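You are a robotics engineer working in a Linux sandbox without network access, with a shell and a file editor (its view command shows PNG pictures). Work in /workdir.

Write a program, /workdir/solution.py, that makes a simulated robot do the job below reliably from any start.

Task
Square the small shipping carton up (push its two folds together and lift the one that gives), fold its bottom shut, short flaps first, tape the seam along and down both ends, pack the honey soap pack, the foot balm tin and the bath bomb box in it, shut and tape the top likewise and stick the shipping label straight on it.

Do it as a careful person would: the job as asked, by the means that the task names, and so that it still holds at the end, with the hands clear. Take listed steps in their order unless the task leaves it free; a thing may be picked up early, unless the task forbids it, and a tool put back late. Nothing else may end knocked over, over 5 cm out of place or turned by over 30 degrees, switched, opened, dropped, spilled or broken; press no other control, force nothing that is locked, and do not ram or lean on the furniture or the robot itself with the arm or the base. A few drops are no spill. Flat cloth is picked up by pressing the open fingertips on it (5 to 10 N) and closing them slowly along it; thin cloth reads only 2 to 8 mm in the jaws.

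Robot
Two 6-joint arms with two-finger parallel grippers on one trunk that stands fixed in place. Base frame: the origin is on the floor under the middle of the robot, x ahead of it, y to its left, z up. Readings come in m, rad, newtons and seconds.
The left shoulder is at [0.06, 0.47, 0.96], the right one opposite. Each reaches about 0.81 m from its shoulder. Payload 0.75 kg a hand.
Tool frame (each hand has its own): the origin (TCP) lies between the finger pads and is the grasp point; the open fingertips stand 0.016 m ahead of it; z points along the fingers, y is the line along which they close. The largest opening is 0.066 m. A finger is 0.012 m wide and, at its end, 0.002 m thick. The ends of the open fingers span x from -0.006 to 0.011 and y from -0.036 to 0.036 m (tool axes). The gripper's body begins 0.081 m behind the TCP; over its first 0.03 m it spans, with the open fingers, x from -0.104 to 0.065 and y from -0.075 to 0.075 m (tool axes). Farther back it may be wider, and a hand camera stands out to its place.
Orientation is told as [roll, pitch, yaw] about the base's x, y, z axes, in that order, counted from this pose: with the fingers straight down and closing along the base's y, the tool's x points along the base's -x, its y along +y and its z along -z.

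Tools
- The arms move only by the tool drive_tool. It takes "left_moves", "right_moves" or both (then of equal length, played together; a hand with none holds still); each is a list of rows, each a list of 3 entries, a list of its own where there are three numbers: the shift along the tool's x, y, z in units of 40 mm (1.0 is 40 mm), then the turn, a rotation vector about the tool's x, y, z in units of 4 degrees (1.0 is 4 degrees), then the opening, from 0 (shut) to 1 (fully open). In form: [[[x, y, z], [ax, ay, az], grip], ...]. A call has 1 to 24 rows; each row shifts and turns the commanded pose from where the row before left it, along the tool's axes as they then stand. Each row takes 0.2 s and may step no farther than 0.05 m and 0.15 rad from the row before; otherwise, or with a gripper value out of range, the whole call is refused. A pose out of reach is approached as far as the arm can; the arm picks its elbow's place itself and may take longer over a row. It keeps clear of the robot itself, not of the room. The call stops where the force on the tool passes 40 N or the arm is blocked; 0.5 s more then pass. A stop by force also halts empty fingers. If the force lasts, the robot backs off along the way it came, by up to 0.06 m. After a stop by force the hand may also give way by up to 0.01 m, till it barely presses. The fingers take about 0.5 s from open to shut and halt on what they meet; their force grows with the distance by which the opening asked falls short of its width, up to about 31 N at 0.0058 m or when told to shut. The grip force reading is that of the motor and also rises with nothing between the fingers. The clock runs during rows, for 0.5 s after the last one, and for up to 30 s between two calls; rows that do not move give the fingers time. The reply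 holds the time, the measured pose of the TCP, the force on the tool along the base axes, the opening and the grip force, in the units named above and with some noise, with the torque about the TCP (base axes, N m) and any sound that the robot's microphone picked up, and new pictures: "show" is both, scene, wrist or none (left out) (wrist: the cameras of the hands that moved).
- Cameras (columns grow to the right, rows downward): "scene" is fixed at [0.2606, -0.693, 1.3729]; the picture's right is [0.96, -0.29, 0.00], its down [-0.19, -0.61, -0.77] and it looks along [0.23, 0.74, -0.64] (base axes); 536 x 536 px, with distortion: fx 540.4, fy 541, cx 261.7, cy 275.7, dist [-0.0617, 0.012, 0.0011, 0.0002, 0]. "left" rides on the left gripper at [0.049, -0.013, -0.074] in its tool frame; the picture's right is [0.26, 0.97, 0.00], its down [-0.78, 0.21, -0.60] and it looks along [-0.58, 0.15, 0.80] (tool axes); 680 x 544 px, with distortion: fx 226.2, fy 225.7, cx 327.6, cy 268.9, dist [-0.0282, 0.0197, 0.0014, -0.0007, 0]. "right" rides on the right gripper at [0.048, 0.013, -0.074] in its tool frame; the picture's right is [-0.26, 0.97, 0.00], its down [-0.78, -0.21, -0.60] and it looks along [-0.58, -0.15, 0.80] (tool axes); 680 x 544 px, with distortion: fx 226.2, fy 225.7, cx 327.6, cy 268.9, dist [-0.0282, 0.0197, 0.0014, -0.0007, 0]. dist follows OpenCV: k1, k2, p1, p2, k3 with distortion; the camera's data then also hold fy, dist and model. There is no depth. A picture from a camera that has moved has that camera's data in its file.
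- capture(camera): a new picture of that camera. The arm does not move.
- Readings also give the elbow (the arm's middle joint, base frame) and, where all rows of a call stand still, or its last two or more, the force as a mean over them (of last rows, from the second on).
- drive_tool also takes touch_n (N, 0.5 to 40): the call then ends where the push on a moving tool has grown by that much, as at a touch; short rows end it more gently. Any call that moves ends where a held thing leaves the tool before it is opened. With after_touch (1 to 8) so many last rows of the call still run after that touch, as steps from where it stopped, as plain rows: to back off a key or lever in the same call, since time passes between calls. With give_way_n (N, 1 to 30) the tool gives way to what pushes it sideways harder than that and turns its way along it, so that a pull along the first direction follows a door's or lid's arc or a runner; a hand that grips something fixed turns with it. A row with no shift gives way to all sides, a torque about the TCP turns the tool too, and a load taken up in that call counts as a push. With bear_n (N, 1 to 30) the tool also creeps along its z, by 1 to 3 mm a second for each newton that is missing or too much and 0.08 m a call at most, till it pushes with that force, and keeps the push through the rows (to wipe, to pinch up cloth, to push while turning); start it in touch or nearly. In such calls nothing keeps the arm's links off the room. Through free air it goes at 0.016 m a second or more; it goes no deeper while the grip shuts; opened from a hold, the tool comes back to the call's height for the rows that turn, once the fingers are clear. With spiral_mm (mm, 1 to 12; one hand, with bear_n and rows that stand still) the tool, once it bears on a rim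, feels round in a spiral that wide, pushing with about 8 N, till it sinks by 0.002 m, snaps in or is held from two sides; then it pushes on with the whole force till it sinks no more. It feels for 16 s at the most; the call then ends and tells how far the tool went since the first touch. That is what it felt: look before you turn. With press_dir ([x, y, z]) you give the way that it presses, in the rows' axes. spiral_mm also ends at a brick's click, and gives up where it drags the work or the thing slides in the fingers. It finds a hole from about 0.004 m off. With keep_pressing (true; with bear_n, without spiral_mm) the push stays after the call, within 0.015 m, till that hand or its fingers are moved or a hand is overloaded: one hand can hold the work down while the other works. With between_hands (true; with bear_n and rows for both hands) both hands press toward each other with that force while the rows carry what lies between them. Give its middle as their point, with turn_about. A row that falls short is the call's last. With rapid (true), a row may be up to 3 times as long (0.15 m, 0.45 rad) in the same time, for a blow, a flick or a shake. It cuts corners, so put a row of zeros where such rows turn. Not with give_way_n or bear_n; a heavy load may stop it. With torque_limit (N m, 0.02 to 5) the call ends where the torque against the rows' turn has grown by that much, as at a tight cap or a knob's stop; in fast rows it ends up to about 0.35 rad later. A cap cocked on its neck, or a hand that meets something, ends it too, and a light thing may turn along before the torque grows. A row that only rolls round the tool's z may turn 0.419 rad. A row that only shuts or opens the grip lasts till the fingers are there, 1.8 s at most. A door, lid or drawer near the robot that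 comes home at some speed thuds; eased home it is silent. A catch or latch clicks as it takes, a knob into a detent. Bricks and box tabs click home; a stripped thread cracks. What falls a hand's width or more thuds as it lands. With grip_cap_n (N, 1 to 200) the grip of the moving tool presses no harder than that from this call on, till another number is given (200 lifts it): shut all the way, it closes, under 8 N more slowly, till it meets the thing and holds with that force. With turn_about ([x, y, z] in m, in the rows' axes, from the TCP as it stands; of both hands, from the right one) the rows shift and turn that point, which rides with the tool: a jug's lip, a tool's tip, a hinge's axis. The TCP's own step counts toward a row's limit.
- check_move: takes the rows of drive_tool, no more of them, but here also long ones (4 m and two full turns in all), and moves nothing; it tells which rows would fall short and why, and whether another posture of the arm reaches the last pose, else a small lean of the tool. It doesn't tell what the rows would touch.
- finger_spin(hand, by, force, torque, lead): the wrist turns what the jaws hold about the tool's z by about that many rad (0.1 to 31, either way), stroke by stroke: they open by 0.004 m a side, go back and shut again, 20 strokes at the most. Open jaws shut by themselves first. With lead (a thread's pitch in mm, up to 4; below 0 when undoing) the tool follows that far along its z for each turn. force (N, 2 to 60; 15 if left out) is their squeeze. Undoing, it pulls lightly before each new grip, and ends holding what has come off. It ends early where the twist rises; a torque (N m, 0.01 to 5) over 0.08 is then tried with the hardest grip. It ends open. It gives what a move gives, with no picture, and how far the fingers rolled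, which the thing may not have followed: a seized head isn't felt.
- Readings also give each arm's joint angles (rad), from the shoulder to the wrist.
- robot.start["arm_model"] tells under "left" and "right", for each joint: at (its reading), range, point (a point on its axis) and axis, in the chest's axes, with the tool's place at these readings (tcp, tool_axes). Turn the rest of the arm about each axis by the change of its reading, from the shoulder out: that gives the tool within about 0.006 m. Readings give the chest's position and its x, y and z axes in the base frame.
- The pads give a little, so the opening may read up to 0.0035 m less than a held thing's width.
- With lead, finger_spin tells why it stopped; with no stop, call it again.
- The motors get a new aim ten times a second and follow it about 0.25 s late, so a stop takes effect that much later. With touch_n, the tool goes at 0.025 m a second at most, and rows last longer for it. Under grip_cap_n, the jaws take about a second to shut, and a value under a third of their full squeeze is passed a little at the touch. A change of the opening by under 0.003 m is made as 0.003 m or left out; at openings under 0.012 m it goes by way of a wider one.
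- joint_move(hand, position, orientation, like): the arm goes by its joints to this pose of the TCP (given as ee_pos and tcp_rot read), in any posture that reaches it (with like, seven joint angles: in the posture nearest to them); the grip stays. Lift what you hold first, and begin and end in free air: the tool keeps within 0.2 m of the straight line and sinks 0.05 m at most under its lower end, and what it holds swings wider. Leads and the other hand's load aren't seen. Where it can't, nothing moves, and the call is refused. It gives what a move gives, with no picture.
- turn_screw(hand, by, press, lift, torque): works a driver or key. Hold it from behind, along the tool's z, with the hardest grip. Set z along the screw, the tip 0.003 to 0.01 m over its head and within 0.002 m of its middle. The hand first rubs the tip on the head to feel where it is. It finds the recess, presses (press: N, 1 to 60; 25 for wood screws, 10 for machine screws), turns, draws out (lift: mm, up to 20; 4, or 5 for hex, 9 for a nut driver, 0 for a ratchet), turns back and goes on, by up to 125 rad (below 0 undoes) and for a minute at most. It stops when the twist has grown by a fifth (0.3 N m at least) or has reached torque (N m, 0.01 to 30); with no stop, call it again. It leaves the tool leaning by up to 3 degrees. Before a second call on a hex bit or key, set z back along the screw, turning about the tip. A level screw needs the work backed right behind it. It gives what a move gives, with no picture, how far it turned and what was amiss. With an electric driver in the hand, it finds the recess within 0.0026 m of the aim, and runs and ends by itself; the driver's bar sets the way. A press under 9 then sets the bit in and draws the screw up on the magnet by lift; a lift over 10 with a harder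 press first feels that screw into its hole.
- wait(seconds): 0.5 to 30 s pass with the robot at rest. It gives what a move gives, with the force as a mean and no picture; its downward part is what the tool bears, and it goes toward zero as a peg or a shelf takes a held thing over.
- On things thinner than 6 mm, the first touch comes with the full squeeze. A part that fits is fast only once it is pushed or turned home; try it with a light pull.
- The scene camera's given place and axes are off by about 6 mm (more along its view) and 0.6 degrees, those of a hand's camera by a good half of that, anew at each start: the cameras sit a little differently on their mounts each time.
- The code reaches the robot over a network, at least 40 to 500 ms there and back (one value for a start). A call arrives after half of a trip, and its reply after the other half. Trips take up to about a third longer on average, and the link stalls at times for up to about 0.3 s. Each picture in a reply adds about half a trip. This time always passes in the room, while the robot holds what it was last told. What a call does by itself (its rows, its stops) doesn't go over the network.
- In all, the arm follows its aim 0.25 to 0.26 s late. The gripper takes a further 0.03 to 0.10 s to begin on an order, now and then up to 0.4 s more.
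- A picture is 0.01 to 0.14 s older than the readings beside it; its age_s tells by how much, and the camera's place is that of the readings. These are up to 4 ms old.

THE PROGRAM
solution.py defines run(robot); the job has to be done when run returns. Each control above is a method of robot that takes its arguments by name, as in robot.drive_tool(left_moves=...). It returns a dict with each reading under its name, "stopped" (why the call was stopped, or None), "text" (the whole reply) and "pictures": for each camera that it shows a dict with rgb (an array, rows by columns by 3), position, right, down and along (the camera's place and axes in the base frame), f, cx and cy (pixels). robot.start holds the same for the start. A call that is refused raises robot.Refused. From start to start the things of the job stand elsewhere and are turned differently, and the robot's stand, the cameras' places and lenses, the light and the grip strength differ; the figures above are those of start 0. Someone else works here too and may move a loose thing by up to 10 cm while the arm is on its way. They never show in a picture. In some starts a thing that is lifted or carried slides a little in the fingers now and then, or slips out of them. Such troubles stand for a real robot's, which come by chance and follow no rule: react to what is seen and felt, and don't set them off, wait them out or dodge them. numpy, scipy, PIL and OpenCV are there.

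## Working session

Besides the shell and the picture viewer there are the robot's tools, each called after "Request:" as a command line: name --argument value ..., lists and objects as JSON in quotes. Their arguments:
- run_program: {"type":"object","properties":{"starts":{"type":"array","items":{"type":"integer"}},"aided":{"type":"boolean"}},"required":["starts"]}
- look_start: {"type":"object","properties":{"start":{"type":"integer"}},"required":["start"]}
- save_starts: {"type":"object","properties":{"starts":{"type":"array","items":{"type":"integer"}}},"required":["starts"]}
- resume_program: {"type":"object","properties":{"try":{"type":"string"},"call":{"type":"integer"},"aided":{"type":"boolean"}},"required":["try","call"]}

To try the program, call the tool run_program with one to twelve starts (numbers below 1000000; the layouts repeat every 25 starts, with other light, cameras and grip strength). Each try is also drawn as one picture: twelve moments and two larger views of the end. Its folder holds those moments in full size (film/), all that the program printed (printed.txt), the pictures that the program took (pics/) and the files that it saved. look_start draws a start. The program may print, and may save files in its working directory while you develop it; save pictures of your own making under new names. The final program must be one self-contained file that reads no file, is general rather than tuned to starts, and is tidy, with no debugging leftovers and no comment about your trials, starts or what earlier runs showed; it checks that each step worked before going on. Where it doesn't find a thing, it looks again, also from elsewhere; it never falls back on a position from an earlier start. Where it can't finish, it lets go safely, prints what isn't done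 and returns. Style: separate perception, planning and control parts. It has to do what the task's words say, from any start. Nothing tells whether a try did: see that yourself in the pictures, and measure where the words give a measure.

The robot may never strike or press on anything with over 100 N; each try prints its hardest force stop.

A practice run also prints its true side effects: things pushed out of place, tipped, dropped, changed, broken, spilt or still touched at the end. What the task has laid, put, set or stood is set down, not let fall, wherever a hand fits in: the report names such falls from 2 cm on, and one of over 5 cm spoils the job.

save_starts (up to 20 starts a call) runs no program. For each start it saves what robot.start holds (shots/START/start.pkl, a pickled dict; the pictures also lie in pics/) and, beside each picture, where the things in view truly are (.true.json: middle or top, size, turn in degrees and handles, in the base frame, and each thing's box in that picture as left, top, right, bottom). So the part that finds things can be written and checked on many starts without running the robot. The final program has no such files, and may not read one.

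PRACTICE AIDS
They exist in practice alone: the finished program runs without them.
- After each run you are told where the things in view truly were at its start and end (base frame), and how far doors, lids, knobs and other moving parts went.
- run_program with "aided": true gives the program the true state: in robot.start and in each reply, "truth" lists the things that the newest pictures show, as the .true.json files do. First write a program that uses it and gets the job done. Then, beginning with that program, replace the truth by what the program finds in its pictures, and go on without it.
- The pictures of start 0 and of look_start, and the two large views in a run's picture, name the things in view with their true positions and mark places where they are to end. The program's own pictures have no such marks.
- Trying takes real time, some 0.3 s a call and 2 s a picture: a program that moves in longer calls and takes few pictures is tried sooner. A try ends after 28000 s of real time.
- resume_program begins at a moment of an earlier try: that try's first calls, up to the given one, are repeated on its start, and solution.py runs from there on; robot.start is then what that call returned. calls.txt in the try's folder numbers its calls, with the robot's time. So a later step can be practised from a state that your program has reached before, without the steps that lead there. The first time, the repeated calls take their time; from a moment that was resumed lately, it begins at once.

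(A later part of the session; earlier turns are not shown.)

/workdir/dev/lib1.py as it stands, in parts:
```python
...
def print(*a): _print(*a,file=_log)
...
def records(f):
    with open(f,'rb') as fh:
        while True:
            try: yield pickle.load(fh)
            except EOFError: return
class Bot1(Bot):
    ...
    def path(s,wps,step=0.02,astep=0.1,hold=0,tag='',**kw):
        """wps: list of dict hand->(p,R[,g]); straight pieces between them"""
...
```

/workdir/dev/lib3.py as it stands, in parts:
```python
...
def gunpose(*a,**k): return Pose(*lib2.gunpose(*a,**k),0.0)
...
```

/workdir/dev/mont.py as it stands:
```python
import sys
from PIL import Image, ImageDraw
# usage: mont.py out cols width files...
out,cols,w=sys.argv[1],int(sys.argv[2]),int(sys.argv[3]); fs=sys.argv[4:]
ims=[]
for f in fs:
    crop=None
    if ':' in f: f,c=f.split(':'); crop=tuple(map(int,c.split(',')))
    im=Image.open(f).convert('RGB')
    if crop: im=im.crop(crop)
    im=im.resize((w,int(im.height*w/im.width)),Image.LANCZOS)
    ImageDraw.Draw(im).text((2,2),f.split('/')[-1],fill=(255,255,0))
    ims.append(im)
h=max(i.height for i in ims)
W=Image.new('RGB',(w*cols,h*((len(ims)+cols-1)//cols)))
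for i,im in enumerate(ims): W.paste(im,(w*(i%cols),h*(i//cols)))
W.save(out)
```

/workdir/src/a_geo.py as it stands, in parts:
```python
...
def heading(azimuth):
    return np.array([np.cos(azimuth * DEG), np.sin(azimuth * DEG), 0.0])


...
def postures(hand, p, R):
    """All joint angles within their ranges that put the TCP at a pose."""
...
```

```bash
cd /workdir && cat src/a_geo.py src/c_ctl.py dev/lib3.py
```

```text
import numpy as np
import cv2
from scipy import ndimage
from scipy.optimize import least_squares
from scipy.spatial.transform import Rotation

# ======================================================================
# Geometry and arm kinematics
# ======================================================================

X, Y, Z = np.eye(3)
DEG = np.pi / 180
HANDS = ("left", "right")
SIDE = {"left": -1, "right": 1}
SHOULDER = {"left": np.array([0.06, 0.47, 0.96]), "right": np.array([0.06, -0.47, 0.96])}
JOINT_MIN = np.array([-3.054, -1.815, 0.035, -3.054, -1.832, -3.054])
JOINT_MAX = np.array([3.054, 1.221, 3.106, 3.054, 2.199, 3.054])
UPPER_ARM = np.array([0.0596, 0.0, 0.3])
FOREARM = 0.3
HAND_LENGTH = 0.2
FINGERS_DOWN = np.diag([-1.0, 1.0, -1.0])
TIP = 0.016
OPEN = 0.066


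class Failed(Exception):
    """A step of the job could not be done."""


def unit(v):
    v = np.asarray(v, float)
    return v / np.linalg.norm(v)


def turn(vector):
    return cv2.Rodrigues(np.asarray(vector, float))[0]


def turn_vector(matrix):
    return Rotation.from_matrix(matrix).as_rotvec()


def about_y(a):
    c, s = np.cos(a), np.sin(a)
    return np.array([[c, 0, s], [0, 1.0, 0], [-s, 0, c]])


def about_z(a):
    c, s = np.cos(a), np.sin(a)
    return np.array([[c, -s, 0], [s, c, 0], [0, 0, 1.0]])


def heading(azimuth):
    return np.array([np.cos(azimuth * DEG), np.sin(azimuth * DEG), 0.0])


def azimuth_of(v):
    return np.arctan2(v[1], v[0]) / DEG


def wrap(angle, period=360.0):
    return (angle + period / 2) % period - period / 2


def axes(z, x):
    """Tool axes with the fingers along z and the hand camera toward x."""
    z = unit(z)
    x = unit(x - z * (x @ z))
    return np.stack([x, np.cross(z, x), z], 1)


def aim(azimuth, elevation, roll=0.0):
    """Tool axes pointing along an azimuth, so many degrees below the horizon."""
    return about_z(azimuth * DEG) @ about_y((90 + elevation) * DEG) @ about_z(roll * DEG)


def chain(hand, q):
    """Points on the six joint axes, the axes, and the TCP's place and axes."""
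    s = SIDE[hand]
    waist = about_z(s * q[0])
    forearm = waist @ about_y(q[1] + q[2])
    rolled = forearm @ about_z(s * q[3])
    pitched = rolled @ about_y(q[4])
    elbow = SHOULDER[hand] + waist @ about_y(q[1]) @ UPPER_ARM
    wrist = elbow + FOREARM * forearm[:, 2]
    points = np.array([SHOULDER[hand], SHOULDER[hand], elbow, wrist, wrist, wrist])
    lines = np.array([s * Z, waist[:, 1], waist[:, 1], s * forearm[:, 2], rolled[:, 1], s * pitched[:, 2]])
    return points, lines, wrist + HAND_LENGTH * pitched[:, 2], pitched @ about_z(s * q[5])


def forward(hand, q):
    return chain(hand, q)[2:]


def postures(hand, p, R):
    """All joint angles within their ranges that put the TCP at a pose."""
    s = SIDE[hand]
    w = p - HAND_LENGTH * R[:, 2] - SHOULDER[hand]
    upper, offset = np.linalg.norm(UPPER_ARM), np.arctan2(UPPER_ARM[0], UPPER_ARM[2])
    c = (w @ w - upper ** 2 - FOREARM ** 2) / (2 * upper * FOREARM)
    if abs(c) > 1:
        return []
    bend = np.arccos(c)
    waist = np.arctan2(w[1], w[0])
    shoulder = (np.arctan2(np.hypot(w[0], w[1]), w[2]) - offset
                - np.arctan2(FOREARM * np.sin(bend), upper + FOREARM * c))
    M = (about_z(waist) @ about_y(shoulder + bend + offset)).T @ R
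    found = []
    for k in (1, -1):
        q = np.array([s * waist, shoulder, bend + offset, s * np.arctan2(k * M[1, 2], k * M[0, 2]),
                      k * np.arccos(np.clip(M[2, 2], -1, 1)), s * np.arctan2(k * M[2, 1], -k * M[2, 0])])
        if (q >= JOINT_MIN).all() and (q <= JOINT_MAX).all():
            found.append(q)
    return found


def nearest_posture(hand, p, R, near):
    found = postures(hand, p, R)
    return min(found, key=lambda q: np.abs(q - near).sum()) if found else None


class Pose:
    """An aim for one hand: TCP place and axes, opening (m) and the force it is to push with."""

    def __init__(self, p, R, width=None, push=(0, 0, 0)):
        self.p, self.R = np.array(p, float), np.array(R, float)
        self.width, self.push = width, np.array(push, float)

    def but(self, shift=(0, 0, 0), width=None, push=None):
        return Pose(self.p + shift, self.R, self.width if width is None else width,
                    self.push if push is None else push)

    def back(self, distance):
        return self.but(-distance * self.R[:, 2])

    def turned(self, centre, vector, shift=(0, 0, 0)):
        Q = turn(vector)
        return Pose(centre + shift + Q @ (self.p - centre), Q @ self.R, self.width, Q @ self.push)

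    def toward(self, other, f):
        R = self.R @ turn(turn_vector(self.R.T @ other.R) * f)
        width = self.width if other.width is None else self.width + (other.width - self.width) * f
        return Pose(self.p + (other.p - self.p) * f, R, width, self.push + (other.push - self.push) * f)

    @property
    def tip(self):
        return self.p + TIP * self.R[:, 2]


def tip_at(point, R, width=None, push=(0, 0, 0)):
    return Pose(point - TIP * R[:, 2], R, width, push)
from a_geo import *

# ======================================================================
# Control: soft arms with friction, driven by compensated joint aims
# ======================================================================

STIFFNESS = np.array([80.0, 240.0, 250.0, 72.0, 180.0, 31.0])
FRICTION = np.array([0.22, 0.15, 0.3, 0.15, 0.1, 0.3]) * DEG
FRICTION_PER_LOAD = np.array([0.0, 0.075, 0.03, 0.0, 0.0, 0.0]) * DEG
SAG_PER_LOAD = np.array([0.0, 0.14, 0.16, 0.0, 0.0, 0.0]) * DEG
LINK_WEIGHTS = (9.8, 9.0, 4.9)
SETTLED = np.array([0.15, 0.15, 0.25, 0.4, 0.4, 0.6]) * DEG
ROWS_PER_CALL = 24


def joint_torques(points, lines, force, at):
    return (lines * np.cross(at - points, force)).sum(1)


class Arm:
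    """One arm: where it is meant to be, and the command that keeps it there."""

    def __init__(self, hand, reading):
        self.hand = hand
        self.load = None
        self.read(reading)
        self.rest_here()
        self.pose.width = OPEN

    def read(self, reading):
        q = reading[self.hand + "_joint angles"]
        self.q = np.array([q[0], q[1], q[3], q[4], q[5], q[6]])
        self.force = np.array(reading.get(self.hand + "_mean force", reading[self.hand + "_ft_force"]))
        self.width = reading[self.hand + "_grip_width"]
        self.squeeze = reading[self.hand + "_grasp_force"]

    def rest_here(self):
        width = getattr(getattr(self, "pose", None), "width", None)
        self.aim = self.q.copy()
        self.pose = Pose(*forward(self.hand, self.q), width)
        self.sense, self.trim = np.zeros(6), np.zeros(6)
        self.sent = forward(self.hand, self.command())

    @property
    def now(self):
        return Pose(*forward(self.hand, self.q), self.width)

    def command(self):
        """Joint command under which the arm comes to rest at its aim and pushes as asked."""
        points, lines, p, R = chain(self.hand, self.aim)
        masses = (points[2], points[3], p - 0.11 * R[:, 2])
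        own = sum(joint_torques(points, lines, -w * Z, at) * (np.arange(6) < n)
                  for w, at, n in zip(LINK_WEIGHTS, masses, (2, 3, 6)))
        outer = joint_torques(points, lines, -self.pose.push, p)
        if self.load is not None:
            outer += joint_torques(points, lines, -self.load[0] * Z, p + R @ self.load[1])
        friction = FRICTION + FRICTION_PER_LOAD * np.abs(own + outer)
        return self.aim - SAG_PER_LOAD * own - outer / STIFFNESS + self.sense * friction + self.trim

    def row(self, pose, q=None):
        """Advance the aim to a nearby pose; the drive_tool row that does so."""
        if q is None:
            q = nearest_posture(self.hand, pose.p, pose.R, self.aim)
        if q is None or np.abs(q - self.aim).max() > 1.2:
            raise Failed(f"the {self.hand} hand cannot reach {pose.p.round(3)}")
        step = q - self.aim
        self.sense = np.clip(self.sense + step / (0.15 * DEG), -1, 1)
        self.trim = self.trim * np.exp(-np.abs(step[:3]).sum() / 0.5)
        self.aim, self.pose = q, pose
        p, R = forward(self.hand, self.command())
        shift, twist = self.sent[1].T @ (p - self.sent[0]), turn_vector(self.sent[1].T @ R)
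        f = min(1.0, 0.049 / (np.linalg.norm(shift) + 1e-9), 0.148 / (np.linalg.norm(twist) + 1e-9))
        self.sent = (self.sent[0] + self.sent[1] @ shift * f, self.sent[1] @ turn(twist * f))
        return [(shift * f / 0.04).tolist(), (twist * f / DEG / 4).tolist(), float(np.clip(pose.width / OPEN, 0, 1))]

    def correct(self):
        """Shift the command by what the joints lack; whether any did."""
        lack = self.aim - self.q
        off = np.abs(lack) > SETTLED
        self.trim = self.trim + lack * off * np.where(lack * self.sense < 0, 0.6, 1.0)
        self.sense = np.where(off, np.sign(lack), self.sense)
        return off.any()


class Control:
    """Moves the two hands through poses."""

    def __init__(self, robot):
        self.robot = robot
        self.reading = robot.start
        self.arm = {hand: Arm(hand, robot.start) for hand in HANDS}
        self.heard = []

    def take(self, reading):
        self.reading = reading
        for arm in self.arm.values():
            arm.read(reading)
        if reading.get("heard"):
            self.heard.append(str(reading["heard"]))
        return reading

    def send(self, rows, **options):
        count = len(next(iter(rows.values())))
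        for i in range(0, count, ROWS_PER_CALL):
            part = {hand + "_moves": r[i:i + ROWS_PER_CALL] for hand, r in rows.items()}
            if self.take(self.robot.drive_tool(**part, **options))["stopped"]:
                return False
        return True

    def follow(self, way, step=0.02, angle=0.1, hold=0, **options):
        """Go through waypoints ({hand: Pose}) in straight pieces; whether the end was reached."""
        hands = [hand for hand in HANDS if any(hand in point for point in way)]
        rows = {hand: [] for hand in hands}
        for point in way:
            ends = {hand: (self.arm[hand].pose, point.get(hand, self.arm[hand].pose)) for hand in hands}
            size = max(max(np.linalg.norm(b.p - a.p) / step, np.linalg.norm(turn_vector(a.R.T @ b.R)) / angle)
                       for a, b in ends.values())
            count = max(1, int(np.ceil(size - 1e-6)))
            for i in range(count):
                for hand, (a, b) in ends.items():
                    rows[hand].append(self.arm[hand].row(a.toward(b, (i + 1) / count)))
        for hand in hands:
            rows[hand] += [self.arm[hand].row(self.arm[hand].pose) for _ in range(hold)]
        return self.send(rows, **options)

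    def go(self, step=0.02, hold=0, **poses):
        if not self.follow([poses], step=step, hold=hold):
            raise Failed("a move was stopped: " + self.reading["stopped"])

    def settle(self, *hands, tries=2):
        """In free air, work off what sag and friction have left."""
        for _ in range(tries):
            late = [hand for hand in hands if self.arm[hand].correct()]
            if not late:
                return
            self.send({hand: [self.arm[hand].row(self.arm[hand].pose) for _ in range(2)] for hand in late})

    def swing(self, hand, pose, like=None):
        """Go by the joints, through free air; this also tells the robot's command afresh."""
        arm = self.arm[hand]
        q = nearest_posture(hand, pose.p, pose.R, arm.aim if like is None else like)
        if q is None:
            raise Failed(f"the {hand} hand cannot reach {pose.p.round(3)}")
        arm.sense = np.clip(arm.sense + (q - arm.aim) / (0.5 * DEG), -1, 1)
        arm.aim, arm.trim, arm.pose = q, np.zeros(6), pose.but(width=arm.pose.width)
        c = arm.command()
        arm.sent = p, R = forward(hand, c)
        self.take(self.robot.joint_move(
            hand=hand, position=p.tolist(), orientation=Rotation.from_matrix(R @ FINGERS_DOWN).as_euler("xyz").tolist(),
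            like=[c[0], c[1], 0.0, c[2], c[3], c[4], c[5]]))
"""dev wrapper round src/*: logging, call counting, checkpoints"""
import sys,os,glob,pickle,builtins,warnings; warnings.filterwarnings('ignore')
sys.path.insert(0,'/workdir/src'); sys.path.insert(0,'/workdir/dev')
from c_ctl import *
import lib1
from lib1 import cstate,records,truth,print
import lib0
class Dev(Control):
    def __init__(s,robot):
        super().__init__(robot); st=robot.start; s.cs=''
        if st['time']>0:
            for f in sorted(glob.glob('/workdir/runs/*/data.pkl'),reverse=True):
                hit=[r for r in records(f) if -0.051<st['time']-r[2]['time']<2.5 and np.allclose(r[2]['right_ee_pos'],st['right_ee_pos'],atol=1.5e-3) and np.allclose(r[2]['left_ee_pos'],st['left_ee_pos'],atol=1.5e-3)]
                if hit:
                    r=hit[-1]; print('restored',f,r[0])
                    if len(r)>4: s.arm=r[4]; s.take(st)
                    else:
                        for h in HANDS: s.arm[h].sent=r[1][h]; s.arm[h].pose.width=r[3][h]*OPEN
                    break
            else: raise RuntimeError('not restored')
    @property
    def last(s): return s.reading
    def meas(s,h): n=s.arm[h].now; return n.p,n.R
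    def send(s,rows,**o):
        ok=super().send(rows,**o); s.report(list(rows)); return ok
    def swing(s,hand,pose,like=None):
        super().swing(hand,pose,like); s.report([hand],'swing')
    def report(s,hands,tag=''):
        r=s.reading; tag=tag or getattr(s,'tag','')
        with open('data.pkl','ab') as f: pickle.dump((tag,{h:s.arm[h].sent for h in HANDS},{k:v for k,v in r.items() if k!='pictures'},{h:s.arm[h].pose.width/OPEN for h in HANDS},s.arm),f)
        if getattr(s,'quiet',False): return
        o=f"[{tag}] t={r['time']:.0f}"
        for h in hands:
            a=s.arm[h]; n=a.now
            o+=f" {h[0].upper()}{n.p.round(3)} e{((n.p-a.pose.p)*1e3).round(0)} F{np.round(a.force,0)} w{a.width*1e3:.0f} a{np.linalg.norm(turn_vector(n.R.T@a.pose.R))/DEG:.1f}"
        if r['stopped']: o+=' STOP '+r['stopped'][:80]
        if r.get('heard'): o+=' HEARD '+str(r['heard'])
        cs=cstate(r)
        if cs!=s.cs: o+='\n      '+cs
        s.cs=cs; print(o)
    def cap(s,c):
        r=s.robot.capture(camera=c); s.reading={**s.reading,**r}; cs=cstate(r)
        if cs!=s.cs: print('   cap',cs)
        s.cs=cs; return r
from lib2 import flap,box,gunframe,gl
import lib2
def gunpose(*a,**k): return Pose(*lib2.gunpose(*a,**k),0.0)
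def forkpose(*a,**k): p,R,g=lib2.forkpose(*a,**k); return Pose(p,R,g*OPEN)
```

Request:
resume_program --try "runs/049_start2" --call 186 --aided true

```text
start 2: the program crashed; ended at 385 s after 11 calls; force stops 0; side effects: gift gun is still touched; picture: runs/050_start2/film.png
truly, at the start (base frame, m): small shipping carton middle [0.445, -0.145, 0.742], turned -90.0 degrees; honey soap pack middle [0.461, 0.181, 0.754], turned 15.0 degrees; small shipping carton inside top [0.4, -0.145, 0.818], turned -90.0 degrees; foot balm tin middle [0.426, 0.086, 0.756], turned -16.0 degrees; bath bomb box middle [0.329, 0.103, 0.761], turned 121.0 degrees; shipping label middle [0.585, 0.125, 0.815], turned -90.0 degrees; small shipping carton left bottom flap middle [0.36, -0.11, 0.748], turned to 0.0 degrees (shut 90.0, open 0.0); small shipping carton front bottom flap middle [0.356, -0.145, 0.742], turned to 0.0 degrees (shut 90.0, open 0.0); small shipping carton back bottom flap middle [0.356, -0.295, 0.751], turned to 0.0 degrees (shut 90.0, open 0.0); small shipping carton left wall middle [0.445, -0.11, 0.748], turned to 2.0 degrees (shut 90.0, open 0.0); small shipping carton back wall middle [0.445, -0.295, 0.751], turned to 178.0 degrees (shut 90.0, open 0.0); label feeder middle [0.611, 0.125, 0.777], turned -90.0 degrees; small shipping carton left top flap middle [0.53, -0.11, 0.748], turned to 0.0 degrees (shut 90.0, open 0.0); small shipping carton front top flap middle [0.534, -0.145, 0.742], turned to 0.0 degrees (shut 90.0, open 0.0); small shipping carton back top flap middle [0.534, -0.295, 0.751], turned to 0.0 degrees (shut 90.0, open 0.0)
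truly, at the end (base frame, m): small shipping carton middle [0.358, -0.109, 0.866], turned -25.0 degrees; honey soap pack middle [0.461, 0.181, 0.754], turned 15.0 degrees; small shipping carton inside top [0.39, -0.039, 0.911], turned -25.0 degrees; foot balm tin middle [0.424, 0.104, 0.756], turned -15.0 degrees; bath bomb box middle [0.329, 0.11, 0.761], turned 118.0 degrees; shipping label middle [0.585, 0.125, 0.815], turned -90.0 degrees; blue tape gun middle [0.361, -0.04, 1.078], turned -22.0 degrees; small shipping carton back bottom flap middle [0.405, -0.003, 0.917], turned to 90.5 degrees (shut 90.0, open 0.0); small shipping carton back wall middle [0.421, 0.032, 0.866], turned to 89.4 degrees (shut 90.0, open 0.0); small shipping carton right bottom flap middle [0.457, -0.07, 0.911], turned to 93.3 degrees (shut 90.0, open 0.0); small shipping carton front bottom flap middle [0.374, -0.074, 0.917], turned to 90.5 degrees (shut 90.0, open 0.0); small shipping carton right wall middle [0.491, -0.085, 0.866], turned to 90.6 degrees (shut 90.0, open 0.0); small shipping carton left bottom flap middle [0.323, -0.007, 0.909], turned to 96.5 degrees (shut 90.0, open 0.0); small shipping carton left wall middle [0.288, 0.008, 0.866], turned to 90.6 degrees (shut 90.0, open 0.0); small shipping carton right top flap middle [0.491, -0.085, 0.782], turned to -0.0 degrees (shut 90.0, open 0.0); label feeder middle [0.611, 0.125, 0.777], turned -90.0 degrees
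truly, parts that move: small shipping carton left bottom flap turns from 90 (shut) to 0 (open) degrees: 0 at the start, 0 to 96.6 on the way, 96.5 at the end; small shipping carton front bottom flap turns from 90 (shut) to 0 (open) degrees: 0 at the start, 0 to 90.6 on the way, 90.5 at the end; small shipping carton back bottom flap turns from 90 (shut) to 0 (open) degrees: 0 at the start, 0 to 90.7 on the way, 90.5 at the end; small shipping carton left wall turns from 90 (shut) to 0 (open) degrees: 2 at the start, 2 to 90.7 on the way, 90.6 at the end; small shipping carton back wall turns from 90 (shut) to 0 (open) degrees: 178 at the start, 89.3 to 178 on the way, 89.4 at the end; small shipping carton left top flap turns from 90 (shut) to 0 (open) degrees: 0 at the start, 0 to 1 on the way, 1 at the end; small shipping carton front top flap turns from 90 (shut) to 0 (open) degrees: 0 at the start, 0 to 2.1 on the way, 0.9 at the end; small shipping carton back top flap turns from 90 (shut) to 0 (open) degrees: 0 at the start, 0 to 0 on the way, 0 at the end
Traceback (most recent call last):
  File "solution.py", line 16, in run
    b.go(right=G(s,0.012,l,(0,-7)),step=0.005); gl(b,C,t)
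    ~~~~^^^^^^^^^^^^^^^^^^^^^^^^^^^^^^^^^^^^^^
  File "/workdir/src/c_ctl.py", line 127, in go
    if not self.follow([poses], step=step, hold=hold):
           ~~~~~~~~~~~^^^^^^^^^^^^^^^^^^^^^^^^^^^^^^^
  File "/workdir/src/c_ctl.py", line 121, in follow
    rows[hand].append(self.arm[hand].row(a.toward(b, (i + 1) / count)))
                      ~~~~~~~~~~~~~~~~~~^^^^^^^^^^^^^^^^^^^^^^^^^^^^^^
  File "/workdir/src/c_ctl.py", line 65, in row
    raise Failed(f"the {self.hand} hand cannot reach {pose.p.round(3)}")
a_geo.Failed: the right hand cannot reach [ 0.316 -0.006  1.13 ]
```

```bash
cd /workdir && cat dev/lib2.py; cat dev/show.sh; cat runs/049_start2/solution.py; tail -30 runs/049_start2/log.txt
```

```text
from lib1 import *
Z=np.array([0,0,1.])
def flap(b,n):
    t=truth(b.last)['C '+n+' flap']; return np.array(t['pivot']),np.array(t['axis']),t['now']
def hookpose(H,nin,xdir,a,e,side=0,r=0.058,off=0,w=0.04,dz=0.005):
    """outer pad edge on the flap at angle a; tool x about along xdir; side>0 leans the wrist toward xdir"""
    nin=unit(nin); t=unit(xdir-nin*(xdir@nin)); e=np.radians(e); a=np.radians(a); sd=np.radians(side)
    z0=np.cos(e)*nin-np.sin(e)*Z; yin=np.sin(e)*nin+np.cos(e)*Z
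    z=np.cos(sd)*z0-np.sin(sd)*t
    R=frame(z,x=t)
    c=H+r*(np.sin(a)*nin+np.cos(a)*Z)+0.004*(-np.cos(a)*nin+np.sin(a)*Z)+off*t+dz*Z
    return (c-0.016*z+w/2*yin,R,w/0.066)
def box(b,end='bottom'):
    T=truth(b.last); c=T['C']; i=np.array(T['C inside']['top']); y=np.radians(c['yaw'])
    return i,np.array([np.cos(y),np.sin(y),0])
def gs(b):
    g=truth(b.last).get('blue tape gun')
    if g: print('    gun',g['centre'],g['yaw'],g['tilt'],g['foot_top_z'],g['handles'],'M',b.last['right_moment'],b.last['right_grasp_force'])
def azv(a): a=np.radians(a); return np.array([np.cos(a),np.sin(a),0])
def gunpose(roller,t,lean,beta=50,ur=0.197):
    """right hand pose for the roller centre at roller, travel t, handle leaning forward by lean"""
    n=np.cross(t,Z); l=np.radians(lean); be=np.radians(beta)
    u=-(np.cos(l)*Z+np.sin(l)*t); v=-np.cos(l)*t+np.sin(l)*Z
    R=frame(np.cos(be)*u+np.sin(be)*n,x=-u)
    return (roller-ur*u+0.033*v,R)
def forkpose(H,nin,a,e=55,r=0.055,w=0.066,xs=None,dz=0.0):
    """inner fingertip on the flap at angle a"""
    e=np.radians(e); a=np.radians(a)
    z=np.cos(e)*nin-np.sin(e)*Z; yin=np.sin(e)*nin+np.cos(e)*Z
    R=frame(z,x=xs)
    c=H+r*(np.sin(a)*nin+np.cos(a)*Z)+0.005*(-np.cos(a)*nin+np.sin(a)*Z)+dz*Z
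    return (c-0.016*z-w/2*yin,R,w/0.066)
def gunframe(b):
    g=truth(b.last).get('blue tape gun')
    if not g: return None
    p,R=b.meas('right'); c=np.array(g['centre']); dv=c-np.array(g['handles'][0])
    v=R[:,1]*np.sign(R[:,1]@(c-p)); u=unit(dv-0.0169*v); v=unit(v-u*(v@u))
    return c+0.1415*u-0.0505*v,u,v
def gl(b,C,t):
    f=gunframe(b)
    if f is None: return
    o,u,v=f; n=np.cross(t,Z); r=o-C
    print('    roller t,n,z',np.round([r@t*1e3,r@n*1e3,r[2]*1e3]),'lean %.0f side %.0f'%(np.degrees(np.arctan2(-u@t,-u[2])),np.degrees(np.arcsin(u@n))),'F t,n,z',np.round(np.array([t,n,Z])@b.last['right_ft_force'],1),'M',np.round(np.array([t,n,Z])@b.last['right_moment'],2))
    return r
#!/bin/bash
# show.sh [cols width n_last pattern]: log of the newest run and a montage of its pictures
cd /workdir; R=$(ls -d runs/* | tail -1); echo $R
[ -z "$NOLOG" ] && cut -c1-${CUT:-200} $R/log.txt | tail -${TAIL:-60}
F=$(ls $R/pics/*${4}*.png | grep -v /000_ | tail -${3:-6})
[ -n "$F" ] && python3 dev/mont.py /tmp/a.png ${1:-3} ${2:-420} $F
true
import os,sys,time
sys.path.insert(0,'/workdir/dev')
from lib3 import *
def run(robot):
    b=Dev(robot)
    c,d=box(b); n=np.cross(Z,d); t=-d; C=np.array([c[0],c[1],0.919])
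    A=b.arm['right']; A.load=(4.5,np.array([-0.065,0,0.05]))
    off=np.array([0,0.002,-0.001])
    def G(s,z,l,F=(0,0)): return gunpose(C+(s+0.005*F[0])*t+z*Z+off,t,l,beta=55).but(push=F[0]*t+F[1]*Z)
    b.swing('right',G(-0.16,-0.01,-5))
    b.go(right=G(-0.145,-0.04,-15),hold=1); r=gl(b,C,t)
    b.tag='in'
    for F in (2,3,4,5,6):
        b.go(right=G(-0.126,-0.04,-15,(F,0)),hold=1,step=0.005); gl(b,C,t)
    b.tag='up'
    for z in (-0.03,-0.02,-0.01):
        b.go(right=G(-0.126,z,-15,(6,0)),hold=1,step=0.005); gl(b,C,t)
    b.cap('left')
    b.tag='over'
    for s,z,l,F in ((-0.126,0.0,-15,(4,0)),(-0.126,0.016,-12,(1,0)),(-0.11,0.018,-12,(1,0)),(-0.105,0.012,-8,(1,-8)),(-0.085,0.012,-5,(1,-8)),(-0.07,0.012,0,(1,-8)),(-0.055,0.012,0,(1,-8))):
        b.go(right=G(s,z,l,F),hold=1,step=0.005); gl(b,C,t)
    b.cap('scene'); b.cap('left')
    b.tag='lift'
    for s,z,l in ((-0.05,0.03,0),(-0.05,0.05,0),(-0.08,0.07,0),(-0.14,0.07,0)):
        b.go(right=G(s,z,l),hold=1,step=0.005); gl(b,C,t); 
        if z>0.04: b.cap('left')
    b.go(right=A.pose.but(-0.1*n),hold=1); b.cap('scene'); print(sorted(truth(b.last))[10:])
[up] t=347 R[ 0.55  -0.113  1.083] e[-2.  1.  3.] F[ 4. -2. -6.] w23 a2.2
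    roller t,n,z [-126.   -0.  -29.] lean -6 side 3 F t,n,z [-3.9  0.1 -5.8] M [-0.11 -0.94 -0.05]
[up] t=348 R[ 0.55  -0.113  1.095] e[-2.  2.  5.] F[ 6. -2. -5.] w23 a2.3 HEARD rip
    roller t,n,z [-125.   -1.  -19.] lean -6 side 2 F t,n,z [-6.3  1.1 -5.4] M [-0.11 -0.88 -0.08]
[over] t=350 R[ 0.555 -0.113  1.1  ] e[-6.  6. -0.] F[-2. -2. -5.] w23 a1.3
    roller t,n,z [-125.    2.  -12.] lean -7 side 3 F t,n,z [ 1.4 -2.5 -5. ] M [-0.07 -0.34 -0.03]
[over] t=352 R[ 0.563 -0.117  1.119] e[-3.  4. -1.] F[-4. -1. -6.] w22 a0.7
    roller t,n,z [-120.    7.   10.] lean -11 side 4 F t,n,z [ 3.6 -2.8 -5.5] M [-0.03  0.04 -0.04]
[over] t=354 R[ 0.548 -0.111  1.123] e[-4.  4.  1.] F[ 4.  1. -4.] w22 a0.5
    roller t,n,z [-107.    8.   12.] lean -10 side 5 F t,n,z [-2.6  2.7 -3.5] M [-0.    0.02  0.05]
[over] t=356 R[ 0.533 -0.105  1.125] e[-2.  2.  5.] F[4. 1. 6.] w22 a0.7 HEARD rip
    roller t,n,z [-99.   7.  12.] lean -8 side 4 F t,n,z [-3.2  2.3  5.7] M [ 0.05  0.42 -0.04]
[over] t=358 R[ 0.508 -0.093  1.127] e[0. 1. 4.] F[4. 2. 5.] w22 a1.1 HEARD rip
      C[0.358, -0.111, 0.866] y-25.0 t90 Bb=91 bw=89 Fb=91 Ft=2 Lb=96 Lt=1 lw=91 Rb=94 rw=91
    roller t,n,z [-81.   6.  11.] lean -6 side 4 F t,n,z [-3.3  3.5  5. ] M [0.08 0.38 0.04]
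[over] t=361 R[ 0.48  -0.08   1.132] e[1. 0. 5.] F[3. 2. 5.] w22 a0.9 HEARD rip
    roller t,n,z [-67.   6.  11.] lean -1 side 4 F t,n,z [-2.2  3.1  4.6] M [-0.06  0.28  0.  ]
[over] t=362 R[ 0.465 -0.074  1.133] e[-0.  1.  6.] F[4. 0. 6.] w22 a0.6 HEARD rip
    roller t,n,z [-54.   4.  12.] lean 0 side 4 F t,n,z [-3.   1.8  6.1] M [0.07 0.25 0.07]
[lift] t=365 R[ 0.463 -0.073  1.152] e[-3.  1.  7.] F[-1. -1. -6.] w22 a0.4
    roller t,n,z [-49.   2.  31.] lean -0 side 3 F t,n,z [ 0.7 -1.1 -5.9] M [-0.    0.11 -0.05]
[lift] t=366 R[ 0.464 -0.072  1.165] e[-1.  2. -0.] F[-2. -2. -6.] w22 a0.3
      C[0.358, -0.111, 0.866] y-25.0 t90 Bb=91 bw=89 Fb=90 Ft=2 Lb=96 Lt=1 lw=91 Rb=94 rw=91
    roller t,n,z [-51.   2.  43.] lean -0 side 3 F t,n,z [ 0.9 -3.1 -5.6] M [-0.03  0.03  0.  ]
[lift] t=370 R[ 0.493 -0.087  1.186] e[ 0. -0.  1.] F[-3. -3. -5.] w22 a0.3
    roller t,n,z [-82.   0.  64.] lean -0 side 3 F t,n,z [ 1.8 -3.7 -4.9] M [-0.01  0.04 -0.01]
[lift] t=373 R[ 0.547 -0.111  1.183] e[-0.  1. -2.] F[-5. -1. -7.] w22 a0.3 HEARD snap
    roller t,n,z [-142.    4.   63.] lean 0 side 4 F t,n,z [ 3.6 -3.1 -7. ] M [-0.02  0.05 -0.02]
[lift] t=376 R[ 0.506 -0.202  1.185] e[1. 0. 0.] F[ 4.  2. -3.] w22 a0.1
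['C right wall', 'bath bomb box', 'blue tape gun', 'foot balm tin', 'honey soap pack', 'shipping label']
```

```bash
cd /workdir && tail -30 runs/050_start2/log.txt | cut -c1-220; python3 - <<'E'
import sys; sys.path.insert(0,'/workdir/dev')
from lib3 import *
C=np.array([0.39,-0.039,0.919]); t=heading(155)
for s,z,l in ((-0.126,-0.04,-15),(-0.04,0.012,0),(0,0.012,8),(0.05,.012,10),(0.08,.012,10),(0.107,.012,10),(0.107,.012,25),(0.107,0.016,35),(0.118,0.016,50),(0.131,0.005,58),(0.126,-0.05,58)):
    P=gunpose(C+s*t+z*Z,t,l,beta=54)
    w=P.p-0.2*P.R[:,2]
    print(s,z,l,P.p.round(3),np.linalg.norm(w-SHOULDER['right']).round(3),[np.round(q/DEG) for q in postures('right',P.p,P.R)])
E
```

```text
restored /workdir/runs/049_start2/data.pkl lift
   cap C[0.358, -0.111, 0.866] y-25.0 t90 Bb=91 bw=89 Fb=90 Ft=2 Lb=96 Lt=1 lw=91 Rb=94 rw=91
[swing] t=368 L[ 0.331 -0.007  0.975] e[ 1. -1.  2.] F[ 2. -4. -0.] w31 a0.4
      C[0.358, -0.109, 0.866] y-25.0 t90 Bb=91 bw=89 Fb=90 Ft=1 Lb=96 Lt=1 lw=91 Rb=94 rw=91
[left] t=371 L[0.484 0.063 0.989] e[2. 1. 0.] F[-5.  2. -1.] w44 a0.6
      C[0.358, -0.109, 0.866] y-25.0 t90 Bb=91 bw=89 Fb=90 Lb=96 lw=91 Rb=94 Rt=-0 rw=91
[top] t=374 R[ 0.459 -0.074  1.133] e[ 2. -2.  6.] F[3. 1. 5.] w22 a0.8
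    roller t,n,z [-48.  -3.  12.] lean 0 side 2 F t,n,z [-2.8  2.   5.4] M [0.2  0.22 0.06]
[top] t=376 R[ 0.437 -0.064  1.134] e[ 3. -3.  6.] F[3. 0. 6.] w22 a0.8 HEARD rip
    roller t,n,z [-33.  -7.  11.] lean 3 side 1 F t,n,z [-2.2  1.4  6. ] M [0.12 0.12 0.04]
[top] t=378 R[ 0.413 -0.052  1.136] e[ 3. -1.  7.] F[3. 1. 6.] w22 a1.0
    roller t,n,z [-19.  -6.  11.] lean 6 side 2 F t,n,z [-2.4  2.3  5.8] M [0.1  0.04 0.05]
[top] t=380 R[ 0.387 -0.04   1.137] e[ 3. -2.  8.] F[3. 1. 6.] w22 a1.0 HEARD rip
    roller t,n,z [-5. -9. 11.] lean 10 side 1 F t,n,z [-2.   2.4  5.7] M [ 0.17 -0.07  0.05]
[top] t=381 R[ 0.373 -0.034  1.137] e[ 3. -3.  7.] F[3. 1. 5.] w22 a0.9 HEARD rip
      C[0.358, -0.109, 0.866] y-25.0 t90 Bb=91 bw=89 Fb=90 Lb=96 lw=91 Rb=93 Rt=-0 rw=91
    roller t,n,z [ 8. -9. 11.] lean 10 side 1 F t,n,z [-2.   1.8  4.8] M [ 0.12 -0.05  0.01]
[top] t=382 R[ 0.359 -0.028  1.138] e[ 3. -3.  8.] F[2. 2. 7.] w22 a1.2 HEARD rip
    roller t,n,z [22. -9. 11.] lean 10 side 1 F t,n,z [-0.8  2.3  7.3] M [ 0.16 -0.09  0.02]
[top] t=384 R[ 0.347 -0.021  1.138] e[ 4. -1.  8.] F[3. 2. 7.] w22 a1.3 HEARD rip
      C[0.358, -0.109, 0.866] y-25.0 t90 Bb=90 bw=89 Fb=90 Lb=96 lw=91 Rb=93 Rt=-0 rw=91
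    roller t,n,z [37. -8. 11.] lean 10 side 1 F t,n,z [-1.7  2.5  6.6] M [ 0.02 -0.07 -0.04]
[top] t=385 R[ 0.333 -0.015  1.139] e[ 3. -2.  9.] F[2. 1. 7.] w22 a1.2
    roller t,n,z [51. -9. 11.] lean 10 side 1 F t,n,z [-1.7  2.1  6.8] M [ 0.14 -0.04  0.06]
```

```bash
cd /workdir && rm -f log.txt; python3 - <<'E'
import sys; sys.path.insert(0,'/workdir/dev')
from lib3 import *
from builtins import print
C=np.array([0.39,-0.039,0.919]); t=heading(155)
for s,z,l in ((-0.126,-0.04,-15),(-0.04,0.012,0),(0,0.012,8),(0.05,.012,10),(0.08,.012,10),(0.107,.012,10),(0.107,.012,25),(0.107,0.016,35),(0.118,0.016,50),(0.131,0.005,58),(0.126,-0.05,58)):
    P=gunpose(C+s*t+z*Z,t,l,beta=54)
    w=P.p-0.2*P.R[:,2]
    print(s,z,l,P.p.round(3),np.linalg.norm(w-SHOULDER['right']).round(3),[np.round(q/DEG) for q in postures('right',P.p,P.R)])
r=records('runs/050_start2/data.pkl')[-1]; print(np.round(r[4]['right'].q/DEG))
E
```

```text
-0.126 -0.04 -15 [ 0.579 -0.127  1.061] 0.555 [array([ 21.,  33.,  58.,  50.,  61., 129.]), array([  21.,   33.,   58., -130.,  -61.,  -51.])]
-0.04 0.012 0 [ 0.456 -0.07   1.128] 0.503 [array([ 38.,  11.,  79.,  32.,  44., 139.]), array([  38.,   11.,   79., -148.,  -44.,  -41.])]
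0 0.012 8 [ 0.395 -0.041  1.131] 0.479 [array([ 49.,   5.,  87.,  14.,  36., 152.]), array([  49.,    5.,   87., -166.,  -36.,  -28.])]
0.05 0.012 10 [ 0.343 -0.017  1.131] 0.469 [array([ 58.,   2.,  90.,  -0.,  33., 168.])]
0.08 0.012 10 [ 0.316 -0.004  1.131] 0.467 [array([ 63.,   2.,  90., 173., -33.,  -3.])]
0.107 0.012 10 [0.291 0.007 1.131] 0.467 [array([ 67.,   2.,  90., 167., -34.,   4.])]
0.107 0.012 25 [0.245 0.029 1.123] 0.466 [array([  79.,    4.,   91.,  -43.,   40., -157.]), array([ 79.,   4.,  91., 137., -40.,  23.])]
0.107 0.016 35 [0.215 0.043 1.115] 0.469 [array([  86.,    7.,   90.,  -57.,   47., -150.]), array([ 86.,   7.,  90., 123., -47.,  30.])]
0.118 0.016 50 [0.166 0.066 1.087] 0.475 [array([  96.,   16.,   88.,  -72.,   57., -143.]), array([ 96.,  16.,  88., 108., -57.,  37.])]
0.131 0.005 58 [0.136 0.08  1.056] 0.48 [array([ 101.,   22.,   87.,  -79.,   63., -141.]), array([101.,  22.,  87., 101., -63.,  39.])]
0.126 -0.05 58 [0.14  0.077 1.001] 0.462 [array([ 100.,   26.,   92.,  -83.,   61., -131.]), array([100.,  26.,  92.,  97., -61.,  49.])]Traceback (most recent call last):
  File "<stdin>", line 9, in <module>
TypeError: 'generator' object is not subscriptable
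```

```bash
cd /workdir && cat runs/044_start2/solution.py; sed -n '140,170p' runs/044_start2/calls.txt | tr '\n' ';'; echo; cut -c1-200 runs/044_start2/log.txt | tail -50; cat dev/lib1.py
```

```text
import os,sys,time
sys.path.insert(0,'/workdir/dev')
from lib2 import *
def run(robot):
    b=Bot1(robot)
    c,d=box(b); n=np.cross(Z,d); t=-d; top=flap(b,'back bottom')[0][2]; print(top)
    C=np.array([c[0],c[1],top])
    b.by('more',right=[0,0,-0.008],hold=1)
    b.by('up',left=list(0.03*n+0.08*Z),right=list(-0.03*n+0.08*Z),hold=1)
    b.jm('right',[0.42,-0.553,0.95],aim(0,90),flip=False)
    def V(a,r=0.062):
        R=frame(-Z-t*np.interp(a,[48,80],[0.3,0.0]),x=t)
        a=np.radians(a); return (C+0.07*t+(r*np.cos(a)+0.016+0.004)*Z,R,2*(0.077-r*np.sin(a))/0.066)
    b.by('up',left=[0,0.02,0.08])
    p,R,g=V(48); b.to('over',left=(p+0.07*Z+0.02*t,frame(-Z-0.6*t,x=t),g)); b.to('pre',left=(p+0.02*Z,R,g),hold=1)
    b.path([{'left':V(a)} for a in range(50,91,5)],tag='both',hold=1)
    b.by('press',left=[0,0,-0.008],hold=1); b.by('press',left=[0,0,-0.008],hold=1); b.cap('scene')
    T=truth(b.cap('right')); g=T['blue tape gun']; print(g)
    yaw=np.radians(g['yaw']); u=np.array([np.cos(yaw),np.sin(yaw),0]); v=np.array([-u[1],u[0],0])
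    o=np.array(g['centre'])+0.1415*u-0.0505*v
    R=aim(g['yaw'],90)
    p=o-0.195*u+0.033*v; p[2]=0.762
    b.to(right=(p+[0,0,0.06],R,0.7)); b.to(right=(p,R,0.7),step=0.01); b.to('grip',right=(p,R,0),hold=4)
    b.to('lift',right=(p+[0,0,0.24],R),step=0.012,hold=1); gs(b)
    b.to('yaw',right=([0.45,-0.45,1.08],aim(-90,90)),hold=1); gs(b)
    b.to('tilt',right=gunpose(C-0.17*t+0.0*Z,t,0),hold=1); gs(b)
    b.to('pre',right=gunpose(C-0.15*t-0.025*Z,t,-25),hold=1); gs(b); b.cap('scene'); b.cap('left')
    for k in range(5):
        b.by('in',right=list(0.008*t),hold=1); gs(b)
    b.cap('scene'); b.cap('left')
140 289.6 s drive_tool;141 290.9 s drive_tool;142 292.5 s drive_tool;143 294.2 s drive_tool;144 296.4 s drive_tool;145 297.6 s drive_tool;146 297.8 s capture;147 299.1 s drive_tool;148 301.0 s drive_tool;149 303.1 s joint_move;150 304.9 s drive_tool;151 307.4 s drive_tool;152 309.0 s drive_tool;153 312.0 s drive_tool;154 313.2 s drive_tool;155 314.3 s drive_tool;156 314.6 s capture;157 314.9 s capture;158 317.2 s drive_tool;159 319.2 s drive_tool;160 321.1 s drive_tool;161 326.1 s drive_tool;162 330.4 s drive_tool;163 335.0 s drive_tool;
restored /workdir/runs/041_start2/data.pkl press
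0.917
[more] t=299 R[ 0.367 -0.097  0.91 ] e[2. 2. 9.] F[-4. -5. 13.] w66 a1
      C[0.359, -0.112, 0.866] y-25.0 t90 Bb=90 Bt=0 bw=91 Fb=90 Ft=1 Lb=97 lw=89 Rb=90 rw=89
[up] t=301 L[0.421 0.041 0.954] e[ -5.  -0. -28.] F[-1.  0. -2.] w66 a3 R[ 0.348 -0.128  0.964] e[ -4.  -2. -17.] F[-0.  1. -1.] w66 a2
      C[0.359, -0.11, 0.866] y-25.0 t90 Bb=53 Bt=1 bw=89 Fb=46 Ft=0 Lb=97 lw=91 Rb=88 rw=91
J right t=303.1 None err mm [-4.2  2.2 -6.2] deg [ 0.4  0.9 -0.2] [-0.225, 0.098, 0.0, 1.845, 0.003, 1.215, -0.225]
[up] t=305 L[0.424 0.061 1.036] e[ -2.  -0. -25.] F[ 0. -0. -1.] w66 a3
[over] t=307 L[ 0.308 -0.007  1.042] e[-1. -2. -6.] F[-0. -1.  2.] w62 a1
[pre] t=309 L[ 0.324 -0.012  0.987] e[ -4.   1. -11.] F[-3.  4. -1.] w62 a1
[both] t=312 L[ 0.327 -0.014  0.939] e[-1. -0.  2.] F[ 1. -0.  9.] w30 a0
      C[0.358, -0.109, 0.866] y-25.0 t90 Bb=86 Bt=1 bw=89 Fb=85 Ft=1 Lb=97 lw=91 Rb=89 rw=91
[press] t=313 L[ 0.327 -0.014  0.934] e[-1. -0.  5.] F[-1. -0. 14.] w30 a0
      C[0.358, -0.109, 0.866] y-25.0 t90 Bb=90 Bt=0 bw=89 Fb=90 Ft=1 Lb=97 lw=91 Rb=90 rw=91
[press] t=314 L[ 0.326 -0.015  0.934] e[-1. -1. 13.] F[-2.  1. 17.] w30 a1
      C[0.358, -0.11, 0.866] y-25.0 t90 Bb=90 Bt=-0 bw=89 Fb=90 Ft=2 Lb=97 lw=91 Rb=92 rw=91
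{'name': 'blue tape gun', 'centre': [0.479, -0.553, 0.769], 'size': [0.307, 0.125, 0.058], 'yaw': 5.0, 'tilt': 0, 'foot_top_z': [0.74, 0.798], 'handles': [[0.387, -0.578, 0.769]]}
[] t=317 R[ 0.427 -0.574  0.82 ] e[-0.  1. -2.] F[1. 1. 1.] w46 a1
      C[0.358, -0.11, 0.866] y-25.0 t90 Bb=91 Bt=-1 bw=89 Fb=90 Ft=2 Lb=97 lw=91 Rb=94 rw=91
[] t=319 R[ 0.426 -0.574  0.76 ] e[-1.  1. -2.] F[-0.  1.  1.] w46 a1
[grip] t=321 R[ 0.426 -0.574  0.76 ] e[-2.  1. -3.] F[1. 0. 5.] w22 a1
[lift] t=326 R[ 0.423 -0.574  0.981] e[ -5.   1. -21.] F[ 0.  1. -4.] w22 a3
      C[0.358, -0.111, 0.866] y-25.0 t90 Bb=91 Bt=-1 bw=89 Fb=90 Ft=2 Lb=97 lw=91 Rb=94 rw=91
    gun [0.473, -0.549, 0.95] 7.0 39 [0.828, 1.072] [[0.402, -0.575, 1.009]] M [-0.16, 0.28, -0.02] 32.0
[yaw] t=330 R[ 0.448 -0.451  1.068] e[ -3.  -1. -12.] F[-3.  0. -5.] w22 a2
    gun [0.463, -0.502, 1.037] -92.0 38 [0.915, 1.158] [[0.449, -0.428, 1.095]] M [0.22, 0.07, 0.05] 31.8
[tilt] t=335 R[ 0.574 -0.131  1.09 ] e[ -0.  -2. -24.] F[-3. -2. -4.] w22 a3
    gun [0.584, -0.154, 1.033] -139.0 84 [0.874, 1.192] [[0.577, -0.14, 1.127]] M [0.09, 0.05, 0.03] 31.4
  NO IK right [ 0.6295 -0.1542  1.0566] [0.2972 0.8939 0.3812 0.8116 1.4118 2.5286]
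from lib0 import *
import warnings; warnings.filterwarnings('ignore')
import lib0
_log=open('log.txt','a',buffering=1)
_print=print
def print(*a): _print(*a,file=_log)
lib0.print=print
np.set_printoptions(precision=4,suppress=True,linewidth=200)
def slerp(Ra,Rb,t): return Ra@rot(rv(Ra.T@Rb)*t)
def cstate(r):
    T=truth(r); o=[]
    if 'C' in T: c=T['C']; o.append(f"C{c['centre']} y{c['yaw']} t{c['tilt']}")
    for k,t in sorted(T.items()):
        if k.startswith('C ') and 'now' in t: o.append(''.join(w[0] for w in k.split()[1:]).replace('bbf','Bb').replace('btf','Bt').replace('fbf','Fb').replace('ftf','Ft').replace('lbf','Lb').replace('ltf','Lt').replace('rbf','Rb').replace('rtf','Rt')+'=%.0f'%t['now'])
    return ' '.join(o)
def records(f):
    with open(f,'rb') as fh:
        while True:
            try: yield pickle.load(fh)
            except EOFError: return
class Bot1(Bot):
    def __init__(s,robot):
        super().__init__(robot)
        st=robot.start
        if st['time']>0:
            import glob
            for f in sorted(glob.glob('/workdir/runs/*/data.pkl'),reverse=True):
                hit=[r for r in records(f) if -0.051<st['time']-r[2]['time']<2.0 and np.allclose(r[2]['right_ee_pos'],st['right_ee_pos'],atol=1e-3) and np.allclose(r[2]['left_ee_pos'],st['left_ee_pos'],atol=1e-3)]
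                if hit:
                    r=hit[-1]; s.cmd=r[1]
                    if len(r)>3: s.g=r[3]
                    print('restored',f,r[0]); break
            else: raise RuntimeError('not restored')
    def path(s,wps,step=0.02,astep=0.1,hold=0,tag='',**kw):
        """wps: list of dict hand->(p,R[,g]); straight pieces between them"""
        hands=sorted({h for w in wps for h in w})
        qq={h:q6(s.last,h) for h in hands}; bad=set()
        rows={h:[] for h in hands}; poses={h:[] for h in hands}
        for w in wps:
            n=1
            for h,t in w.items():
                p,R=s.cmd[h]
                n=max(n,int(np.ceil(np.linalg.norm(np.array(t[0])-p)/step-1e-6)),int(np.ceil(np.linalg.norm(rv(R.T@t[1]))/astep-1e-6)))
            for h in hands:
                p,R=s.cmd[h]; t=w.get(h,(p,R))
                wv=rv(R.T@t[1]); d=(np.array(t[0])-p)/n
                if len(t)>2: s.g[h]=float(t[2])
                for i in range(n):
                    Ri=R@rot(wv*i/n)
                    rows[h].append([(Ri.T@d/0.04).tolist(),(np.degrees(wv/n)/4).tolist(),s.g[h]])
                    poses[h].append((p+d*(i+1),R@rot(wv*(i+1)/n)))
                    sol=ik_all(h,*poses[h][-1])
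                    qn=min(sol,key=lambda a:np.abs(a-qq[h]).sum()) if sol else None
                    if qn is None or np.abs(qn-qq[h]).max()>1.2:
                        if h not in bad: print('  NO IK',h,poses[h][-1][0],qq[h])
                        bad.add(h)
                    else: qq[h]=qn
                s.cmd[h]=(np.array(t[0],float),t[1])
        if bad and getattr(s,'strict',True): raise RuntimeError('no ik '+tag)
        for h in hands: rows[h]+=[[[0,0,0],[0,0,0],s.g[h]]]*hold
        N=len(rows[hands[0]])
        for i in range(0,N,24):
            s.last=s.r.drive_tool(**{h+'_moves':r[i:i+24] for h,r in rows.items()},**kw)
            if s.last['stopped']:
                print('STOP',s.last['stopped'][:90])
                for h in hands: s.cmd[h]=s.meas(h)
                break
        s.report(hands,tag)
        if s.last['stopped'] and 'touch_n' not in kw and getattr(s,'strict',True): raise RuntimeError('stopped '+tag)
        return s.last
    def report(s,hands,tag=''):
        with open('data.pkl','ab') as f: pickle.dump((tag,dict(s.cmd),{k:v for k,v in s.last.items() if k!='pictures'},dict(s.g)),f)
        o=f"[{tag}] t={s.last['time']:.0f}"
        for h in hands:
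            p,R=s.meas(h)
            o+=f" {h[0].upper()}{p.round(3)} e{((p-s.cmd[h][0])*1e3).round(0)} F{np.round(s.last[h+'_ft_force'],0)} w{s.last[h+'_grip_width']*1e3:.0f} a{np.degrees(np.linalg.norm(rv(R.T@s.cmd[h][1]))):.0f}"
        cs=cstate(s.last)
        if cs!=getattr(s,'cs',''): o+='\n      '+cs
        s.cs=cs; print(o)
        extra=[k for k in s.last if not k.startswith(('left','right','chest','stop')) and k not in('stopped','text','time','truth','pictures')]
        for k in extra: print('     *',k,s.last[k])
    def to(s,tag='',step=0.02,astep=0.1,hold=0,kw={},**tg): return s.path([tg],step,astep,hold,tag,**kw)
    def by(s,tag='',step=0.02,hold=0,kw={},**d):
        return s.path([{h:(s.cmd[h][0]+np.array(v[:3]),s.cmd[h][1])+tuple(v[3:]) for h,v in d.items()}],step,0.1,hold,tag,**kw)
    def jm(s,h,p,R,like=None,flip=None):
        sol=ik_all(h,p,R)
        if flip is not None: sol=[q for q in sol if (q[4]<0)==flip]
        if like is None and sol:
            q=q6(s.last,h); like=min(sol,key=lambda a:np.abs(a-q).sum())
        jmove(s,h,np.array(p,float),R,like)
        with open('data.pkl','ab') as f: pickle.dump(('jm',dict(s.cmd),{k:v for k,v in s.last.items() if k!='pictures'},dict(s.g)),f)
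    def cap(s,c):
        r=s.r.capture(camera=c); cs=cstate(r)
        if cs!=getattr(s,'cs',''): print('   cap',cs)
        s.cs=cs
        return r
def aim(az,el,roll=0):
    """fingers point along azimuth az, el below the horizon (deg); roll 0: hand camera below"""
    return Rz(np.radians(az))@Ry(np.radians(90+el))@Rz(np.radians(roll))
def carry(b,c,d=(0,0,0),w=(0,0,0),n=1,hands=('left','right')):
    """waypoints moving the hands rigidly: turn w (rotvec) about c, shift d"""
    c=np.array(c,float); out=[]
    for i in range(1,n+1):
        Q=rot(np.array(w)*i/n)
        out.append({h:(c+np.array(d)*i/n+Q@(b.cmd[h][0]-c),Q@b.cmd[h][1]) for h in hands})
    return out
def tipto(p,R,g=None): return (np.array(p,float)-0.016*R[:,2],R)+(() if g is None else (g,))
def wz(h,pose,F):
    """commanded pose at which the hand stands at pose and pushes with the level force F"""
    r=np.asarray(pose[0])-shoulder(h); Q=Rz((r[0]*F[1]-r[1]*F[0])/80.)
    return (shoulder(h)+Q@r,Q@pose[1])+tuple(pose[2:])
```

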